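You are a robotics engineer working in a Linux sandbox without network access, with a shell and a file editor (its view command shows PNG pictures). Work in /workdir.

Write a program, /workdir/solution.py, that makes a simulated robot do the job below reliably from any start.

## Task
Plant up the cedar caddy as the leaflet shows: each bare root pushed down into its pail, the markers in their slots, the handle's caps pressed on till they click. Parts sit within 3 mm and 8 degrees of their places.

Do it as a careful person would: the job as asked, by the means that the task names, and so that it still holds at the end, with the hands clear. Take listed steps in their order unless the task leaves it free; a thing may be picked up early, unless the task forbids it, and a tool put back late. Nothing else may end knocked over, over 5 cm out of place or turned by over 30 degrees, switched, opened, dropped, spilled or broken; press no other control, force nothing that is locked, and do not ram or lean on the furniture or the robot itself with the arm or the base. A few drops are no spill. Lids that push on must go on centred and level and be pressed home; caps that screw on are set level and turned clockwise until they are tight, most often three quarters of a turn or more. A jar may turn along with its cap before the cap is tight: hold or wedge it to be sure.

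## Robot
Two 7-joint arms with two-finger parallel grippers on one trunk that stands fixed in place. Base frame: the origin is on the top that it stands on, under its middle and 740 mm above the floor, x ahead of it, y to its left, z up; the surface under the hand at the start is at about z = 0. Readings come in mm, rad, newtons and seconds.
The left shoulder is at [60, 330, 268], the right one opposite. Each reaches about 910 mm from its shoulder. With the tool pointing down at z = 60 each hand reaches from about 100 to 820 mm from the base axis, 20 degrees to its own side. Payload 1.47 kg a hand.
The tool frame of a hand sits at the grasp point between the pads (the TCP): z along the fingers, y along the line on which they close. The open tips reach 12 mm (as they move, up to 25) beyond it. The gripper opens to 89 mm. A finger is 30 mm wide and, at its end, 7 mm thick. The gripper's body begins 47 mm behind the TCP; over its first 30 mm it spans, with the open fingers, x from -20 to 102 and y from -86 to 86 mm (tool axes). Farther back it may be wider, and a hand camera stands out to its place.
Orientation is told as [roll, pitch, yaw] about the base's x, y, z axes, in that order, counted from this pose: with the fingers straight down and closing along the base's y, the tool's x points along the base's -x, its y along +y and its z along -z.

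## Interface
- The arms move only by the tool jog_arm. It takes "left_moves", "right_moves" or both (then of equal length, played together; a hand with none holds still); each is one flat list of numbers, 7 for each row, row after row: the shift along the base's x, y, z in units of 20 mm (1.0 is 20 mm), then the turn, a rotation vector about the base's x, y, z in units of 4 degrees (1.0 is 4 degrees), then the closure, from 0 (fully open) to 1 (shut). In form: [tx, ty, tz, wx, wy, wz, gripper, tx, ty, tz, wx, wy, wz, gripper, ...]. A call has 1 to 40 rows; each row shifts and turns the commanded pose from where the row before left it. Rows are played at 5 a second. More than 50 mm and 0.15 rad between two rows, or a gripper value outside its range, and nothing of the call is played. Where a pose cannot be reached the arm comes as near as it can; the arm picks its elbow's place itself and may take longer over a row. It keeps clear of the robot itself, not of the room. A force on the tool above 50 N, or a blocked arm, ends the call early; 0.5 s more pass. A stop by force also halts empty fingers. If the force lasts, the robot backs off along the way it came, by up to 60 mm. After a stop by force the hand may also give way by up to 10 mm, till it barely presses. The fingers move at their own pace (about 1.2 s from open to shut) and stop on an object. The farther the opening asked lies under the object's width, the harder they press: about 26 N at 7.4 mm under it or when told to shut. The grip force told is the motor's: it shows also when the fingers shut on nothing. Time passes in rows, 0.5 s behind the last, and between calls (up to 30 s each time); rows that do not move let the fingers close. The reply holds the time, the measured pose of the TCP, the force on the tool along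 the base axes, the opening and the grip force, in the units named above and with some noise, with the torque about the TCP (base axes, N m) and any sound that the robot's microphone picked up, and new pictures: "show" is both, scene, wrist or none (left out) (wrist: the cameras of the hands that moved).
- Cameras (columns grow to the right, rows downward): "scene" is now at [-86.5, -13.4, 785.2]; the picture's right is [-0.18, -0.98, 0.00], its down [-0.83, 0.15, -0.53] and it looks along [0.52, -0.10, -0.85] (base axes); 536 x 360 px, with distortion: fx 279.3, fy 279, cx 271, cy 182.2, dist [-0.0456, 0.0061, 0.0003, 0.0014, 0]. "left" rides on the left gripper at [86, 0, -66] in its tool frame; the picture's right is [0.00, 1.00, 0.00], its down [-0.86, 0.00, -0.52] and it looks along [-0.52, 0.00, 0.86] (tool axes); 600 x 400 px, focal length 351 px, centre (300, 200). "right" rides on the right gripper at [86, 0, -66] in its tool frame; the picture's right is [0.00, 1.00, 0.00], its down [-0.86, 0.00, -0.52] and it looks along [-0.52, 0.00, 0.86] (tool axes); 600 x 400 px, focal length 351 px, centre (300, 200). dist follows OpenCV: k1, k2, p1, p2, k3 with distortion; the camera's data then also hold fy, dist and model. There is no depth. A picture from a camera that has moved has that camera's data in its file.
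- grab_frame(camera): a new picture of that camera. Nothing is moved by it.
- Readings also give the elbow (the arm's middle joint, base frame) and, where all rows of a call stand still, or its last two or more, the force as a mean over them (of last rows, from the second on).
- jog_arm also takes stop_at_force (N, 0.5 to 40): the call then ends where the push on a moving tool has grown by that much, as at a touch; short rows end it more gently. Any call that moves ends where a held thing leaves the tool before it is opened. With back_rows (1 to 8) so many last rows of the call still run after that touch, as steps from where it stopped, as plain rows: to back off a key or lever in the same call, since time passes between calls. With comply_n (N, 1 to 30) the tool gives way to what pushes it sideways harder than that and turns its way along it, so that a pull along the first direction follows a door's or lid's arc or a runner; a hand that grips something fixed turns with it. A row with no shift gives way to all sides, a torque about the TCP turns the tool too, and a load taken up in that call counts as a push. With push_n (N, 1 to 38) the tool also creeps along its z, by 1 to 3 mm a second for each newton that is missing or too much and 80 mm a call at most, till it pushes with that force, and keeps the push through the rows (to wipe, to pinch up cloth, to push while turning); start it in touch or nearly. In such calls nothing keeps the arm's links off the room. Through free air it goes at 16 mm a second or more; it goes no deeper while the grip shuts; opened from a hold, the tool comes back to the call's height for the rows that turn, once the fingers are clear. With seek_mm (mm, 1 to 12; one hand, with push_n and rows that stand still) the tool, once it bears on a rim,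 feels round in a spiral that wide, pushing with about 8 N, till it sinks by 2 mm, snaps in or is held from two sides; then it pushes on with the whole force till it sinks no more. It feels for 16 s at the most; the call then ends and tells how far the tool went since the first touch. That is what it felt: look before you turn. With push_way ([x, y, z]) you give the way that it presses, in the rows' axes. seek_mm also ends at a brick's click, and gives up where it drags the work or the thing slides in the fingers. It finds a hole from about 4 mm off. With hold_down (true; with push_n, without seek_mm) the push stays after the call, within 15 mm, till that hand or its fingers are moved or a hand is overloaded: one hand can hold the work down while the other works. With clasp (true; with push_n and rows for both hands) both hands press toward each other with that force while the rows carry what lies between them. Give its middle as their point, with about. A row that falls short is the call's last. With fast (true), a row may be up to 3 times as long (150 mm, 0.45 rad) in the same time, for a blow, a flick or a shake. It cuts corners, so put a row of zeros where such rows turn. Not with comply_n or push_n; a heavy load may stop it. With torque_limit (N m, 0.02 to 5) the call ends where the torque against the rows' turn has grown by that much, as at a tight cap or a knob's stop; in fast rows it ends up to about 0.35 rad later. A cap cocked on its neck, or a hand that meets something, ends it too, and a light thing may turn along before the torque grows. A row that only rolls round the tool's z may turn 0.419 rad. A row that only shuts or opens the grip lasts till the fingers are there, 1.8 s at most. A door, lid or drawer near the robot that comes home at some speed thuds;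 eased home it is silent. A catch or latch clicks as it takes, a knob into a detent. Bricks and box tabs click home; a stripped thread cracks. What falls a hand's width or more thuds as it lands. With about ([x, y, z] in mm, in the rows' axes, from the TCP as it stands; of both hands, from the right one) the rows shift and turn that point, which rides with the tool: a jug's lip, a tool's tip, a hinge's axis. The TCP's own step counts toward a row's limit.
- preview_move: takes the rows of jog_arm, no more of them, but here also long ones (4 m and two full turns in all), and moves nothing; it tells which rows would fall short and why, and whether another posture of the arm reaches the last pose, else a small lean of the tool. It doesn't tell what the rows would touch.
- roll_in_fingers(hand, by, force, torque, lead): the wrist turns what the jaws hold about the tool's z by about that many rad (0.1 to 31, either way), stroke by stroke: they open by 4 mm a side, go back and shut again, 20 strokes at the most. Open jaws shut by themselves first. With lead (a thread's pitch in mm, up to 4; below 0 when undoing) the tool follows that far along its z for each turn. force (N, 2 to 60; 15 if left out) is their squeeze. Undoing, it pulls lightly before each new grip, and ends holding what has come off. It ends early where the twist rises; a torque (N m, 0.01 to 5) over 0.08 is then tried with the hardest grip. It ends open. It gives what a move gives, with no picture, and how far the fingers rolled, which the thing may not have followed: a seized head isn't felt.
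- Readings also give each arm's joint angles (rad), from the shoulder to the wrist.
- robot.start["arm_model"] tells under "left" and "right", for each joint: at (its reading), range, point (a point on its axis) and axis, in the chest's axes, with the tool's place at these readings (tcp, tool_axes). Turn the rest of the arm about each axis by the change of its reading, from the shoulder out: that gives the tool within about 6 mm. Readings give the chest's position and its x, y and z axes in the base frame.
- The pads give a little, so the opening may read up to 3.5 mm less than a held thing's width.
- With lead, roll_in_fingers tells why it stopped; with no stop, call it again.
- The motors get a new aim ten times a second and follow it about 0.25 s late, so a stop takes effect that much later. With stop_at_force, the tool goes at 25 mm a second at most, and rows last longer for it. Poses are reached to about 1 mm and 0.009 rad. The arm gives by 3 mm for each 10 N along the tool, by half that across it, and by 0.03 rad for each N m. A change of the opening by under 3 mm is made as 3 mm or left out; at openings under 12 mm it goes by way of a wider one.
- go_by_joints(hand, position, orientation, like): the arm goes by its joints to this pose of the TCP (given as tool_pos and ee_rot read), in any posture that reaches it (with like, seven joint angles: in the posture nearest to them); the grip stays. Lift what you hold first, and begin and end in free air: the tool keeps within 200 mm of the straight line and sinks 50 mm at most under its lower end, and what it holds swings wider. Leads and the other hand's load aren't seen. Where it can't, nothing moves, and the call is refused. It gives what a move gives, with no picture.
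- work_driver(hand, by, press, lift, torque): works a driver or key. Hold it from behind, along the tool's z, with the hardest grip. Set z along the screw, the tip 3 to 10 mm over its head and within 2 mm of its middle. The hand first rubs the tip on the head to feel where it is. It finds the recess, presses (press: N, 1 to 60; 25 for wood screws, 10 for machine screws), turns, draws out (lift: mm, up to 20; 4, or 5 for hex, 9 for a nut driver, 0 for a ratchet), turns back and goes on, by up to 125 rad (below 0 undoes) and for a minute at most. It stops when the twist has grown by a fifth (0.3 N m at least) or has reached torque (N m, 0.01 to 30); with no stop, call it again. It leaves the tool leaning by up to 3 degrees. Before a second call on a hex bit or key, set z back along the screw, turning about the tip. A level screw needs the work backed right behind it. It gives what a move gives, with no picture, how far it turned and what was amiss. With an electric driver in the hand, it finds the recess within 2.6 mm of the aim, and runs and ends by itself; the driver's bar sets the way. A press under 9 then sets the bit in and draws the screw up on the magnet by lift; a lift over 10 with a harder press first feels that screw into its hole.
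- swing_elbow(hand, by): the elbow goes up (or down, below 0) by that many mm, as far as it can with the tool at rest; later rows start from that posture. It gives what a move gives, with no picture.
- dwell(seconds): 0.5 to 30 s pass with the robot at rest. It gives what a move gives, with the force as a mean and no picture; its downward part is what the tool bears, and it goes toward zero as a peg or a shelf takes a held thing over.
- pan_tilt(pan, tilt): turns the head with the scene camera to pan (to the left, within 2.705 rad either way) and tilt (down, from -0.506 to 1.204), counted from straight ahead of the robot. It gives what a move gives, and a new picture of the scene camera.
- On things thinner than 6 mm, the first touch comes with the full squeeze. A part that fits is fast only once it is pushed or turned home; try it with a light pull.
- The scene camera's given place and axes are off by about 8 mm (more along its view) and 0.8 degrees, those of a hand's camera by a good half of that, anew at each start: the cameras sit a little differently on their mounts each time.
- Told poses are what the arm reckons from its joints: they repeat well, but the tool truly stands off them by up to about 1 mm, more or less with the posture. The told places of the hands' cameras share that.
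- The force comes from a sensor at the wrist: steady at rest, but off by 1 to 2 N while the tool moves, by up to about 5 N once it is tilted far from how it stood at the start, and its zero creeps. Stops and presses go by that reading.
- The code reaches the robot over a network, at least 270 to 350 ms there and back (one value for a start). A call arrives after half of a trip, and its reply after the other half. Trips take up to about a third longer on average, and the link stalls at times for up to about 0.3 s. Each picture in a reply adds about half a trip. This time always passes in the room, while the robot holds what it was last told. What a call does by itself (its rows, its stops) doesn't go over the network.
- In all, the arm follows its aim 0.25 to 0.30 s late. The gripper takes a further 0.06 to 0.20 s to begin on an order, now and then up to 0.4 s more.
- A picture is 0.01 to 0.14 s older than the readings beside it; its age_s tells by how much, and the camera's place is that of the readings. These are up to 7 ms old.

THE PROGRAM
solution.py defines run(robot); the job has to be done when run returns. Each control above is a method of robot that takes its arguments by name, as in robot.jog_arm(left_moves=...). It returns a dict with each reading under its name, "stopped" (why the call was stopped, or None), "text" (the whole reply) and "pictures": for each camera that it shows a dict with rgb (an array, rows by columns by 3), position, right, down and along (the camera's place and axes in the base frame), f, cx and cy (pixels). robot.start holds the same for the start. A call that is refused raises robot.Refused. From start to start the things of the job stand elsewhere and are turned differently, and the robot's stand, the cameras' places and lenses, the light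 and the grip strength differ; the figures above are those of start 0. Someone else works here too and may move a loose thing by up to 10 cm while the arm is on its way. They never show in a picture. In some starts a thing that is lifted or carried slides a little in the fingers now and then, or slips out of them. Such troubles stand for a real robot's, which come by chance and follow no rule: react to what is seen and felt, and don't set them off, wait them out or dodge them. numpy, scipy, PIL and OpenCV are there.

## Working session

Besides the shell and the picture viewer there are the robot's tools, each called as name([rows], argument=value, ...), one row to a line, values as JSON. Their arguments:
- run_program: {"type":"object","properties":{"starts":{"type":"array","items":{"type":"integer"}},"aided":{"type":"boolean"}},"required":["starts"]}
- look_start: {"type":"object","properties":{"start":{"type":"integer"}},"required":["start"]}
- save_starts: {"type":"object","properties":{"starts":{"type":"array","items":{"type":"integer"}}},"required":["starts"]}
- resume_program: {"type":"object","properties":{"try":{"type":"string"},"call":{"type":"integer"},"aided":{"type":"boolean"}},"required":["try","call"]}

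Start 0 reads:
time: 0.0
left_tool_pos: [378.1, 102.0, 298.8]
left_ee_rot: [0.002, 0.0, -0.005]
left_ft_force: [0.0, 0.0, 0.0]
left_ft_torque: [0.0, 0.0, 0.0]
left_finger_gap: 88.7
left_finger_force: 0.1
left_joint angles: [0.864, -0.302, -0.209, 2.14, -0.066, 1.3, -2.464]
left_elbow: [42.9, 366.1, 563.1]
right_tool_pos: [387.0, -253.6, 297.4]
right_ee_rot: [-0.002, 0.0, 0.0]
right_ft_force: [0.0, 0.0, 0.0]
right_ft_torque: [0.0, 0.0, 0.0]
right_finger_gap: 88.7
right_finger_force: 0.1
right_joint angles: [1.288, -0.759, -0.764, 2.271, -0.499, 1.484, -2.414]
right_elbow: [47.1, -506.9, 507.0]
chest position: [-0.1, -0.1, 267.8]
chest axes: [[1.0, 0.0004, 0.0], [-0.0004, 1.0, 0.0], [0.0, 0.0, 1.0]]
head pan, tilt: [-0.18, 1.009]
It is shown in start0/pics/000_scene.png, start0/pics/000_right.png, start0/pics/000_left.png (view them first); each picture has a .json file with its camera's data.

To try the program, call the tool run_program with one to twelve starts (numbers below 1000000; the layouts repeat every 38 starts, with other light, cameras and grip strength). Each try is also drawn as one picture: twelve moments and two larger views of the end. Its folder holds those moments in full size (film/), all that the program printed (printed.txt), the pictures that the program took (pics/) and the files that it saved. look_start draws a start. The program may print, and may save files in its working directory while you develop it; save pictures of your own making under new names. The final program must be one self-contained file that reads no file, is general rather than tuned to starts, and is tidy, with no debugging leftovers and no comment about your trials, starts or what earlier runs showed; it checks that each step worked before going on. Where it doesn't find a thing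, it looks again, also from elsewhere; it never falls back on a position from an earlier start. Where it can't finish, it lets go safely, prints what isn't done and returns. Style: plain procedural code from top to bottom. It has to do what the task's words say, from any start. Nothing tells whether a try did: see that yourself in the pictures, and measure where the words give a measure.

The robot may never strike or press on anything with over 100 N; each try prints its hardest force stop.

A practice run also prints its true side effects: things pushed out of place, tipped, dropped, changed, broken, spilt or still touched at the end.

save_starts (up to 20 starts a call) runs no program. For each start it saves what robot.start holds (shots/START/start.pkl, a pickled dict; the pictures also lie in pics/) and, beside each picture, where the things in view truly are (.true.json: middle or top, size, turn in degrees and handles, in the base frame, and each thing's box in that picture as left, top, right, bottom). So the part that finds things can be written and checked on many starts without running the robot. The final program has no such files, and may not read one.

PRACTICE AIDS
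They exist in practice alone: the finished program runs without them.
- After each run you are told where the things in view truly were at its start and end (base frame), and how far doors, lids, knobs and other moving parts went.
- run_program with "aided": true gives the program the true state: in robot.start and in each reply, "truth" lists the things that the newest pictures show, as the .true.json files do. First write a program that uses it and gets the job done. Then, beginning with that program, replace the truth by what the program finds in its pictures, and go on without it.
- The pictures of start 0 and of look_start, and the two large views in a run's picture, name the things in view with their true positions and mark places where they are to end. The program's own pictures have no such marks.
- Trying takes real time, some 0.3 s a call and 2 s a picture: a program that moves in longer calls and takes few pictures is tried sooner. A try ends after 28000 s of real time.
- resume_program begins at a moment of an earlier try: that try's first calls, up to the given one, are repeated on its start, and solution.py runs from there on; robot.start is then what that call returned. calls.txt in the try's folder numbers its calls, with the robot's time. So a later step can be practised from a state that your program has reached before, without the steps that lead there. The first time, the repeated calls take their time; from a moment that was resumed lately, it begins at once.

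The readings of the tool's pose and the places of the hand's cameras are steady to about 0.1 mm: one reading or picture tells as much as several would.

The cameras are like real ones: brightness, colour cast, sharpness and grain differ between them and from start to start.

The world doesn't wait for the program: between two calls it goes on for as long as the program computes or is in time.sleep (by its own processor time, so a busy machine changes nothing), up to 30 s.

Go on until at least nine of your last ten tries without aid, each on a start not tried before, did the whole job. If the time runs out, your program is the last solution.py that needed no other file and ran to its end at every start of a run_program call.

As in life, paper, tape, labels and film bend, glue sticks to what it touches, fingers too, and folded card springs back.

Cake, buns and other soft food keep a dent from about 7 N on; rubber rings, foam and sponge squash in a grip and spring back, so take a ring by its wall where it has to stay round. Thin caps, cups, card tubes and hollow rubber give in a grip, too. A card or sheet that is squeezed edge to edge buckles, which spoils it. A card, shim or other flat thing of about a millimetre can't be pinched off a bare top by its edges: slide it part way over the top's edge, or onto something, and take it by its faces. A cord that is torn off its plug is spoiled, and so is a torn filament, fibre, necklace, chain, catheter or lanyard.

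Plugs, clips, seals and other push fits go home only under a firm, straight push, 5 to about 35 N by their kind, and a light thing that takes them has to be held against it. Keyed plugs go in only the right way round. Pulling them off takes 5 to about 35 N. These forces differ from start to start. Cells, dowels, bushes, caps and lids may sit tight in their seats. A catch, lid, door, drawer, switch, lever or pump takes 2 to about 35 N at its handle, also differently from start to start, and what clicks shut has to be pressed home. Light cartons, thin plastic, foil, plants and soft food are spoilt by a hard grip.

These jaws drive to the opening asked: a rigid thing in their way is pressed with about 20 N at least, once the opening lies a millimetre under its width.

```bash
cd /workdir; ls -laR . | head -60; cat start0/pics/*.json; nproc; free -g; python3 -V; pip list 2>/dev/null
```

```text
.:
total 16
drwxr-xr-x  4 agent agent 4096 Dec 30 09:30 .
drwxr-xr-x 22 root  root  4096 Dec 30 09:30 ..
drwxr-xr-x  2 agent agent 4096 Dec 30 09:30 pics
drwxr-xr-x  3 agent agent 4096 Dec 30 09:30 start0

./pics:
total 8
drwxr-xr-x 2 agent agent 4096 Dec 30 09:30 .
drwxr-xr-x 4 agent agent 4096 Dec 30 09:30 ..

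./start0:
total 12
drwxr-xr-x 3 agent agent 4096 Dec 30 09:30 .
drwxr-xr-x 4 agent agent 4096 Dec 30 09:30 ..
drwxr-xr-x 2 agent agent 4096 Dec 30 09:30 pics

./start0/pics:
total 992
drwxr-xr-x 2 agent agent   4096 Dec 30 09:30 .
drwxr-xr-x 3 agent agent   4096 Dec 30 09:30 ..
-rw-r--r-- 1 agent agent    193 Jan  1  1970 000_left.json
-rw-r--r-- 1 agent agent 354940 Jan  1  1970 000_left.png
-rw-r--r-- 1 agent agent    194 Jan  1  1970 000_right.json
-rw-r--r-- 1 agent agent 300170 Jan  1  1970 000_right.png
-rw-r--r-- 1 agent agent    274 Jan  1  1970 000_scene.json
-rw-r--r-- 1 agent agent 332426 Jan  1  1970 000_scene.png
{"position": [291.8, 102.3, 364.6], "right": [0.0034, 1.0, 0.0015], "down": [0.8558, -0.0037, 0.5173], "along": [0.5174, -0.0005, -0.8558], "f": 351.4, "cx": 300.0, "cy": 200.0, "age_s": 0.022}{"position": [301.1, -253.0, 364.0], "right": [-0.0021, 1.0, -0.0021], "down": [0.8561, 0.0029, 0.5167], "along": [0.5167, -0.0007, -0.8561], "f": 351.4, "cx": 300.0, "cy": 200.0, "age_s": 0.04}{"position": [-86.5, -13.4, 785.2], "right": [-0.1787, -0.9839, 0.0], "down": [-0.8329, 0.1513, -0.5324], "along": [0.5238, -0.0952, -0.8465], "f": 279.3, "cx": 271.0, "cy": 182.2, "fy": 279.0, "dist": [-0.0456, 0.0061, 0.0003, 0.0014, 0], "model": "radial", "age_s": 0.015}2
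               total        used        free      shared  buff/cache   available
Mem:               3           0           3           0           0           3
Swap:              0           0           0
Python 3.13.15
```

View /workdir/start0/pics/000_scene.png

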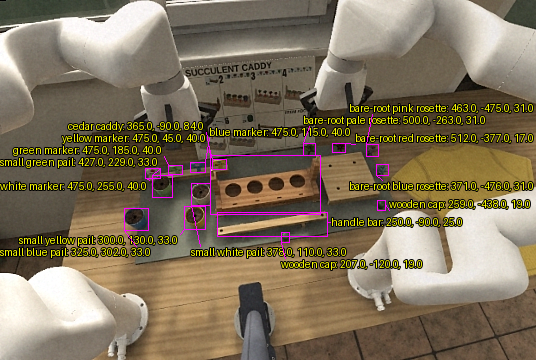

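View /workdir/start0/pics/000_right.png

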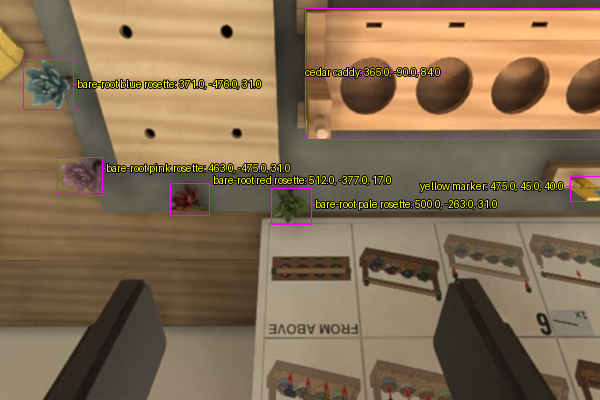

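View /workdir/start0/pics/000_left.png

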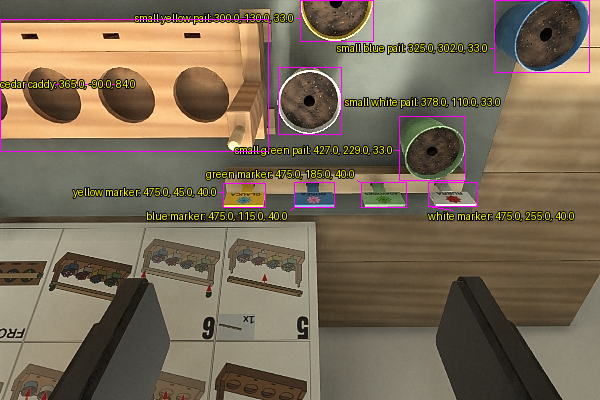

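save_starts(starts=[0,1,2,3,4,5,6,7,8,9,10,11,12,13,14,15,16,17,18,19])

```text
shots/0: start.pkl, pics/000_scene.true.json, pics/000_right.true.json, pics/000_left.true.json
shots/1: start.pkl, pics/000_scene.true.json, pics/000_right.true.json, pics/000_left.true.json
shots/2: start.pkl, pics/000_scene.true.json, pics/000_right.true.json, pics/000_left.true.json
shots/3: start.pkl, pics/000_scene.true.json, pics/000_right.true.json, pics/000_left.true.json
shots/4: start.pkl, pics/000_scene.true.json, pics/000_right.true.json, pics/000_left.true.json
shots/5: start.pkl, pics/000_scene.true.json, pics/000_right.true.json, pics/000_left.true.json
shots/6: start.pkl, pics/000_scene.true.json, pics/000_right.true.json, pics/000_left.true.json
shots/7: start.pkl, pics/000_scene.true.json, pics/000_right.true.json, pics/000_left.true.json
shots/8: start.pkl, pics/000_scene.true.json, pics/000_right.true.json, pics/000_left.true.json
shots/9: start.pkl, pics/000_scene.true.json, pics/000_right.true.json, pics/000_left.true.json
shots/10: start.pkl, pics/000_scene.true.json, pics/000_right.true.json, pics/000_left.true.json
shots/11: start.pkl, pics/000_scene.true.json, pics/000_right.true.json, pics/000_left.true.json
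shots/12: start.pkl, pics/000_scene.true.json, pics/000_right.true.json, pics/000_left.true.json
shots/13: start.pkl, pics/000_scene.true.json, pics/000_right.true.json, pics/000_left.true.json
shots/14: start.pkl, pics/000_scene.true.json, pics/000_right.true.json, pics/000_left.true.json
shots/15: start.pkl, pics/000_scene.true.json, pics/000_right.true.json, pics/000_left.true.json
shots/16: start.pkl, pics/000_scene.true.json, pics/000_right.true.json, pics/000_left.true.json
shots/17: start.pkl, pics/000_scene.true.json, pics/000_right.true.json, pics/000_left.true.json
shots/18: start.pkl, pics/000_scene.true.json, pics/000_right.true.json, pics/000_left.true.json
shots/19: start.pkl, pics/000_scene.true.json, pics/000_right.true.json, pics/000_left.true.json
```

look_start(start=1)

```text
time: 0.0
left_tool_pos: [380.0, 93.7, 295.0]
left_ee_rot: [0.0, 0.0, 0.0]
left_ft_force: [0.0, 0.0, 0.0]
left_ft_torque: [0.0, 0.0, 0.0]
left_finger_gap: 88.8
left_finger_force: 0.0
left_joint angles: [0.85, -0.278, -0.188, 2.129, -0.054, 1.286, -2.457]
left_elbow: [47.1, 360.0, 564.0]
right_tool_pos: [415.5, -203.9, 323.2]
right_ee_rot: [0.0, -0.002, 0.0]
right_ft_force: [0.0, 0.0, 0.0]
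right_ft_torque: [0.0, 0.0, 0.0]
right_finger_gap: 88.8
right_finger_force: 0.1
right_joint angles: [1.398, -0.564, -0.808, 2.098, -0.4, 1.464, -2.424]
right_elbow: [76.0, -460.2, 535.0]
chest position: [-0.1, -0.0, 268.0]
chest axes: [[1.0, 0.0004, 0.0], [-0.0004, 1.0, 0.0], [0.0, 0.0, 1.0]]
head pan, tilt: [-0.288, 1.098]
pictures: runs/002_start1/pics/000_scene.png, runs/002_start1/pics/000_right.png, runs/002_start1/pics/000_left.png
```

save_starts(starts=[20,21,22,23,24,25,26,27,28,29,30,31,32,33,34,35,36,37])

```text
shots/20: start.pkl, pics/000_scene.true.json, pics/000_right.true.json, pics/000_left.true.json
shots/21: start.pkl, pics/000_scene.true.json, pics/000_right.true.json, pics/000_left.true.json
shots/22: start.pkl, pics/000_scene.true.json, pics/000_right.true.json, pics/000_left.true.json
shots/23: start.pkl, pics/000_scene.true.json, pics/000_right.true.json, pics/000_left.true.json
shots/24: start.pkl, pics/000_scene.true.json, pics/000_right.true.json, pics/000_left.true.json
shots/25: start.pkl, pics/000_scene.true.json, pics/000_right.true.json, pics/000_left.true.json
shots/26: start.pkl, pics/000_scene.true.json, pics/000_right.true.json, pics/000_left.true.json
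shots/27: start.pkl, pics/000_scene.true.json, pics/000_right.true.json, pics/000_left.true.json
shots/28: start.pkl, pics/000_scene.true.json, pics/000_right.true.json, pics/000_left.true.json
shots/29: start.pkl, pics/000_scene.true.json, pics/000_right.true.json, pics/000_left.true.json
shots/30: start.pkl, pics/000_scene.true.json, pics/000_right.true.json, pics/000_left.true.json
shots/31: start.pkl, pics/000_scene.true.json, pics/000_right.true.json, pics/000_left.true.json
shots/32: start.pkl, pics/000_scene.true.json, pics/000_right.true.json, pics/000_left.true.json
shots/33: start.pkl, pics/000_scene.true.json, pics/000_right.true.json, pics/000_left.true.json
shots/34: start.pkl, pics/000_scene.true.json, pics/000_right.true.json, pics/000_left.true.json
shots/35: start.pkl, pics/000_scene.true.json, pics/000_right.true.json, pics/000_left.true.json
shots/36: start.pkl, pics/000_scene.true.json, pics/000_right.true.json, pics/000_left.true.json
shots/37: start.pkl, pics/000_scene.true.json, pics/000_right.true.json, pics/000_left.true.json
```

```bash
cd /workdir; cat shots/0/pics/*.true.json; echo; python3 -c "
import pickle
d=pickle.load(open('shots/0/start.pkl','rb'))
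for k,v in d.items():
    if k=='pictures':
        for c,p in v.items(): print(c,{a:(b if a!='rgb' else b.shape) for a,b in p.items()})
    else: print(k,repr(v))
"
```

```text
{"time_s": 0.0, "things": [{"name": "small green pail", "centre": [427.0, 229.0, 33.0], "size": [55.0, 55.0, 50.0], "yaw": -164.0, "tilt": 0, "foot_top_z": [8.0, 58.0], "box": [399, 116, 465, 180]}, {"name": "green marker", "centre": [475.0, 185.0, 40.0], "size": [40.0, 3.0, 64.0], "yaw": -90.0, "tilt": 0, "foot_top_z": [8.0, 72.0], "box": [361, 182, 406, 207]}, {"name": "small yellow pail", "centre": [300.0, 130.0, 33.0], "size": [55.0, 55.0, 50.0], "yaw": -90.0, "tilt": 0, "foot_top_z": [8.0, 58.0], "box": [300, 0, 373, 41]}, {"name": "yellow marker", "centre": [475.0, 45.0, 40.0], "size": [40.0, 3.0, 64.0], "yaw": -90.0, "tilt": 0, "foot_top_z": [8.0, 72.0], "box": [223, 183, 265, 207]}, {"name": "small white pail", "centre": [378.0, 110.0, 33.0], "size": [55.0, 55.0, 50.0], "yaw": -176.0, "tilt": 0, "foot_top_z": [8.0, 58.0], "box": [278, 67, 341, 134]}, {"name": "white marker", "centre": [475.0, 255.0, 40.0], "size": [40.0, 3.0, 64.0], "yaw": -90.0, "tilt": 0, "foot_top_z": [8.0, 72.0], "box": [428, 182, 477, 206]}, {"name": "small blue pail", "centre": [325.0, 302.0, 33.0], "size": [55.0, 55.0, 50.0], "yaw": -90.0, "tilt": 0, "foot_top_z": [8.0, 58.0], "box": [494, 0, 589, 72]}, {"name": "blue marker", "centre": [475.0, 115.0, 40.0], "size": [40.0, 3.0, 64.0], "yaw": -90.0, "tilt": 0, "foot_top_z": [8.0, 72.0], "box": [294, 182, 334, 207]}, {"name": "handle bar", "centre": [250.0, -90.0, 25.0], "size": [324.0, 22.0, 14.0], "yaw": -90.0, "tilt": 0, "foot_top_z": [18.0, 32.0]}, {"name": "bare-root pale rosette", "centre": [500.0, -263.0, 31.0], "size": [38.0, 43.0, 45.0], "yaw": 176.0, "tilt":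 0, "foot_top_z": [8.0, 53.0]}, {"name": "bare-root blue rosette", "centre": [371.0, -476.0, 31.0], "size": [41.0, 39.0, 45.0], "yaw": -4.0, "tilt": 0, "foot_top_z": [8.0, 53.0]}, {"name": "bare-root red rosette", "centre": [512.0, -377.0, 17.0], "size": [43.0, 35.0, 46.0], "yaw": -73.0, "tilt": 69, "foot_top_z": [-18.0, 51.0]}, {"name": "bare-root pink rosette", "centre": [463.0, -475.0, 31.0], "size": [40.0, 42.0, 45.0], "yaw": -54.0, "tilt": 0, "foot_top_z": [8.0, 53.0]}, {"name": "wooden cap", "centre": [259.0, -438.0, 19.0], "size": [22.0, 22.0, 22.0], "yaw": 99.0, "tilt": 0, "foot_top_z": [8.0, 31.0]}, {"name": "wooden cap", "centre": [207.0, -120.0, 19.0], "size": [22.0, 22.0, 22.0], "yaw": -87.0, "tilt": 0, "foot_top_z": [8.0, 31.0]}, {"name": "cedar caddy", "centre": [365.0, -90.0, 84.0], "size": [316.0, 100.0, 151.0], "yaw": -90.0, "tilt": 0, "foot_top_z": [8.0, 159.0], "box": [0, 19, 268, 151]}]}{"time_s": 0.0, "things": [{"name": "small green pail", "centre": [427.0, 229.0, 33.0], "size": [55.0, 55.0, 50.0], "yaw": -164.0, "tilt": 0, "foot_top_z": [8.0, 58.0]}, {"name": "green marker", "centre": [475.0, 185.0, 40.0], "size": [40.0, 3.0, 64.0], "yaw": -90.0, "tilt": 0, "foot_top_z": [8.0, 72.0]}, {"name": "small yellow pail", "centre": [300.0, 130.0, 33.0], "size": [55.0, 55.0, 50.0], "yaw": -90.0, "tilt": 0, "foot_top_z": [8.0, 58.0]}, {"name": "yellow marker", "centre": [475.0, 45.0, 40.0], "size": [40.0, 3.0, 64.0], "yaw": -90.0, "tilt": 0, "foot_top_z": [8.0, 72.0], "box": [570, 176, 600, 201]}, {"name": "small white pail", "centre": [378.0, 110.0, 33.0], "size": [55.0, 55.0, 50.0], "yaw": -176.0, "tilt": 0, "foot_top_z": [8.0, 58.0]}, {"name": "white marker", "centre": [475.0, 255.0, 40.0], "size": [40.0, 3.0, 64.0], "yaw": -90.0, "tilt": 0, "foot_top_z":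 [8.0, 72.0]}, {"name": "small blue pail", "centre": [325.0, 302.0, 33.0], "size": [55.0, 55.0, 50.0], "yaw": -90.0, "tilt": 0, "foot_top_z": [8.0, 58.0]}, {"name": "blue marker", "centre": [475.0, 115.0, 40.0], "size": [40.0, 3.0, 64.0], "yaw": -90.0, "tilt": 0, "foot_top_z": [8.0, 72.0]}, {"name": "handle bar", "centre": [250.0, -90.0, 25.0], "size": [324.0, 22.0, 14.0], "yaw": -90.0, "tilt": 0, "foot_top_z": [18.0, 32.0]}, {"name": "bare-root pale rosette", "centre": [500.0, -263.0, 31.0], "size": [38.0, 43.0, 45.0], "yaw": 176.0, "tilt": 0, "foot_top_z": [8.0, 53.0], "box": [271, 188, 311, 224]}, {"name": "bare-root blue rosette", "centre": [371.0, -476.0, 31.0], "size": [41.0, 39.0, 45.0], "yaw": -4.0, "tilt": 0, "foot_top_z": [8.0, 53.0], "box": [23, 59, 73, 109]}, {"name": "bare-root red rosette", "centre": [512.0, -377.0, 17.0], "size": [43.0, 35.0, 46.0], "yaw": -73.0, "tilt": 69, "foot_top_z": [-18.0, 51.0], "box": [170, 183, 209, 215]}, {"name": "bare-root pink rosette", "centre": [463.0, -475.0, 31.0], "size": [40.0, 42.0, 45.0], "yaw": -54.0, "tilt": 0, "foot_top_z": [8.0, 53.0], "box": [57, 157, 102, 195]}, {"name": "wooden cap", "centre": [259.0, -438.0, 19.0], "size": [22.0, 22.0, 22.0], "yaw": 99.0, "tilt": 0, "foot_top_z": [8.0, 31.0]}, {"name": "wooden cap", "centre": [207.0, -120.0, 19.0], "size": [22.0, 22.0, 22.0], "yaw": -87.0, "tilt": 0, "foot_top_z": [8.0, 31.0]}, {"name": "cedar caddy", "centre": [365.0, -90.0, 84.0], "size": [316.0, 100.0, 151.0], "yaw": -90.0, "tilt": 0, "foot_top_z": [8.0, 159.0], "box": [305, 8, 600, 139]}]}{"time_s": 0.0, "things": [{"name": "small green pail", "centre": [427.0, 229.0, 33.0], "size": [55.0, 55.0, 50.0], "yaw": -164.0, "tilt": 0, "foot_top_z": [8.0, 58.0], "box": [152, 175, 172, 197]}, {"name": "green marker",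 "centre": [475.0, 185.0, 40.0], "size": [40.0, 3.0, 64.0], "yaw": -90.0, "tilt": 0, "foot_top_z": [8.0, 72.0], "box": [168, 165, 182, 174]}, {"name": "small yellow pail", "centre": [300.0, 130.0, 33.0], "size": [55.0, 55.0, 50.0], "yaw": -90.0, "tilt": 0, "foot_top_z": [8.0, 58.0], "box": [184, 206, 205, 229]}, {"name": "yellow marker", "centre": [475.0, 45.0, 40.0], "size": [40.0, 3.0, 64.0], "yaw": -90.0, "tilt": 0, "foot_top_z": [8.0, 72.0], "box": [212, 159, 226, 169]}, {"name": "small white pail", "centre": [378.0, 110.0, 33.0], "size": [55.0, 55.0, 50.0], "yaw": -176.0, "tilt": 0, "foot_top_z": [8.0, 58.0], "box": [191, 183, 210, 205]}, {"name": "white marker", "centre": [475.0, 255.0, 40.0], "size": [40.0, 3.0, 64.0], "yaw": -90.0, "tilt": 0, "foot_top_z": [8.0, 72.0], "box": [145, 168, 160, 178]}, {"name": "small blue pail", "centre": [325.0, 302.0, 33.0], "size": [55.0, 55.0, 50.0], "yaw": -90.0, "tilt": 0, "foot_top_z": [8.0, 58.0], "box": [124, 208, 148, 230]}, {"name": "blue marker", "centre": [475.0, 115.0, 40.0], "size": [40.0, 3.0, 64.0], "yaw": -90.0, "tilt": 0, "foot_top_z": [8.0, 72.0], "box": [190, 162, 205, 172]}, {"name": "handle bar", "centre": [250.0, -90.0, 25.0], "size": [324.0, 22.0, 14.0], "yaw": -90.0, "tilt": 0, "foot_top_z": [18.0, 32.0], "box": [217, 212, 327, 236]}, {"name": "bare-root pale rosette", "centre": [500.0, -263.0, 31.0], "size": [38.0, 43.0, 45.0], "yaw": 176.0, "tilt": 0, "foot_top_z": [8.0, 53.0], "box": [303, 143, 315, 155]}, {"name": "bare-root blue rosette", "centre": [371.0, -476.0, 31.0], "size": [41.0, 39.0, 45.0], "yaw": -4.0, "tilt": 0, "foot_top_z": [8.0, 53.0], "box": [376, 164, 388, 175]}, {"name": "bare-root red rosette", "centre": [512.0, -377.0, 17.0], "size": [43.0, 35.0, 46.0], "yaw": -73.0, "tilt": 69, "foot_top_z":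 [-18.0, 51.0], "box": [332, 143, 345, 152]}, {"name": "bare-root pink rosette", "centre": [463.0, -475.0, 31.0], "size": [40.0, 42.0, 45.0], "yaw": -54.0, "tilt": 0, "foot_top_z": [8.0, 53.0], "box": [366, 144, 378, 156]}, {"name": "wooden cap", "centre": [259.0, -438.0, 19.0], "size": [22.0, 22.0, 22.0], "yaw": 99.0, "tilt": 0, "foot_top_z": [8.0, 31.0], "box": [377, 200, 385, 210]}, {"name": "wooden cap", "centre": [207.0, -120.0, 19.0], "size": [22.0, 22.0, 22.0], "yaw": -87.0, "tilt": 0, "foot_top_z": [8.0, 31.0], "box": [281, 232, 289, 242]}, {"name": "cedar caddy", "centre": [365.0, -90.0, 84.0], "size": [316.0, 100.0, 151.0], "yaw": -90.0, "tilt": 0, "foot_top_z": [8.0, 159.0], "box": [210, 155, 320, 214]}]}
stopped None
text 'time: 0.0\nleft_tool_pos: [378.1, 102.0, 298.8]\nleft_ee_rot: [0.002, 0.0, -0.005]\nleft_ft_force: [0.0, 0.0, 0.0]\nleft_ft_torque: [0.0, 0.0, 0.0]\nleft_finger_gap: 88.7\nleft_finger_force: 0.1\nleft_joint angles: [0.864, -0.302, -0.209, 2.14, -0.066, 1.3, -2.464]\nleft_elbow: [42.9, 366.1, 563.1]\nright_tool_pos: [387.0, -253.6, 297.4]\nright_ee_rot: [-0.002, 0.0, 0.0]\nright_ft_force: [0.0, 0.0, 0.0]\nright_ft_torque: [0.0, 0.0, 0.0]\nright_finger_gap: 88.7\nright_finger_force: 0.1\nright_joint angles: [1.288, -0.759, -0.764, 2.271, -0.499, 1.484, -2.414]\nright_elbow: [47.1, -506.9, 507.0]\nchest position: [-0.1, -0.1, 267.8]\nchest axes: [[1.0, 0.0004, 0.0], [-0.0004, 1.0, 0.0], [0.0, 0.0, 1.0]]\nhead pan, tilt: [-0.18, 1.009]'
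time 0.0
left_tool_pos [378.1, 102.0, 298.8]
left_ee_rot [0.002, 0.0, -0.005]
left_ft_force [0.0, 0.0, 0.0]
left_ft_torque [0.0, 0.0, 0.0]
left_finger_gap 88.7
left_finger_force 0.1
left_joint angles [0.864, -0.302, -0.209, 2.14, -0.066, 1.3, -2.464]
left_elbow [42.9, 366.1, 563.1]
right_tool_pos [387.0, -253.6, 297.4]
right_ee_rot [-0.002, 0.0, 0.0]
right_ft_force [0.0, 0.0, 0.0]
right_ft_torque [0.0, 0.0, 0.0]
right_finger_gap 88.7
right_finger_force 0.1
right_joint angles [1.288, -0.759, -0.764, 2.271, -0.499, 1.484, -2.414]
right_elbow [47.1, -506.9, 507.0]
chest position [-0.1, -0.1, 267.8]
chest axes [[1.0, 0.0004, 0.0], [-0.0004, 1.0, 0.0], [0.0, 0.0, 1.0]]
head pan, tilt [-0.18, 1.009]
scene {'position': array([-86.5, -13.4, 785.2]), 'right': array([-0.1787, -0.9839,  0.    ]), 'down': array([-0.8329,  0.1513, -0.5324]), 'along': array([ 0.5238, -0.0952, -0.8465]), 'f': 279.3, 'cx': 271.0, 'cy': 182.2, 'fy': 279.0, 'dist': array([-0.0456,  0.0061,  0.0003,  0.0014,  0.    ]), 'model': 'radial', 'age_s': 0.015, 'rgb': (360, 536, 3)}
right {'position': array([ 301.1, -253. ,  364. ]), 'right': array([-0.0021,  1.    , -0.0021]), 'down': array([0.8561, 0.0029, 0.5167]), 'along': array([ 5.167e-01, -7.000e-04, -8.561e-01]), 'f': 351.4, 'cx': 300.0, 'cy': 200.0, 'age_s': 0.04, 'rgb': (400, 600, 3)}
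left {'position': array([291.8, 102.3, 364.6]), 'right': array([0.0034, 1.    , 0.0015]), 'down': array([ 0.8558, -0.0037,  0.5173]), 'along': array([ 5.174e-01, -5.000e-04, -8.558e-01]), 'f': 351.4, 'cx': 300.0, 'cy': 200.0, 'age_s': 0.022, 'rgb': (400, 600, 3)}
arm_model {'left': {'at': [0.86429, -0.30247, -0.20892, 2.1396, -0.0665, 1.29992, -2.46458], 'range': [[-3.05433, 3.05433], [-2.02458, 2.05949], [-3.05433, 3.05433], [-0.05236, 3.15905], [-3.05433, 3.05433], [-1.65806, 3.10669], [-3.05433, 3.05433]], 'point': [[60.0, 330.0, 0.0], [60.0, 330.0, 0.0], [3.3, 396.4, 279.7], [43.4, 366.2, 295.0], [318.8, 149.0, 277.5], [318.8, 149.0, 277.5], [377.9, 101.3, 180.5]], 'axis': [[0.0, 0.0, -1.0], [0.7606, 0.6492, 0.0], [0.1934, -0.2266, -0.9546], [0.6156, 0.7857, -0.0618], [-0.7479, 0.6071, 0.2686], [0.6307, 0.776, 0.0023], [-0.0006, -0.0024, 1.0]], 'slides': [False, False, False, False, False, False, False], 'tcp': [378.0, 101.7, 30.7], 'tool_axes': [[-1.0, 0.0055, -0.0006], [0.0055, 1.0, 0.0024], [0.0006, 0.0024, -1.0]]}, 'right': {'at': [1.28823, -0.75904, -0.76428, 2.27155, -0.49969, 1.4837, -2.41309], 'range': [[-3.05433, 3.05433], [-2.02458, 2.05949], [-3.05433, 3.05433], [-0.05236, 3.15905], [-3.05433, 3.05433], [-1.65806, 3.10669], [-3.05433, 3.05433]], 'point': [[60.0, -330.0, 0.0], [60.0, -330.0, 0.0], [3.8, -523.7, 212.6], [46.3, -507.4, 238.7], [330.1, -303.9, 276.4], [330.1, -303.9, 276.4], [386.8, -253.5, 179.3]], 'axis': [[0.0, 0.0, 1.0], [-0.9603, 0.2788, 0.0], [-0.1919, -0.661, 0.7254], [-0.5533, 0.6834, 0.4763], [0.7433, 0.6631, -0.088], [-0.6658, 0.7461, -0.0011], [0.0, -0.0015, -1.0]], 'slides': [False, False, False, False, False, False, False], 'tcp': [386.8, -253.7, 29.5], 'tool_axes': [[-1.0, -0.0001, 0.0], [-0.0001, 1.0, -0.0015], [0.0, -0.0015, -1.0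]]}}
```

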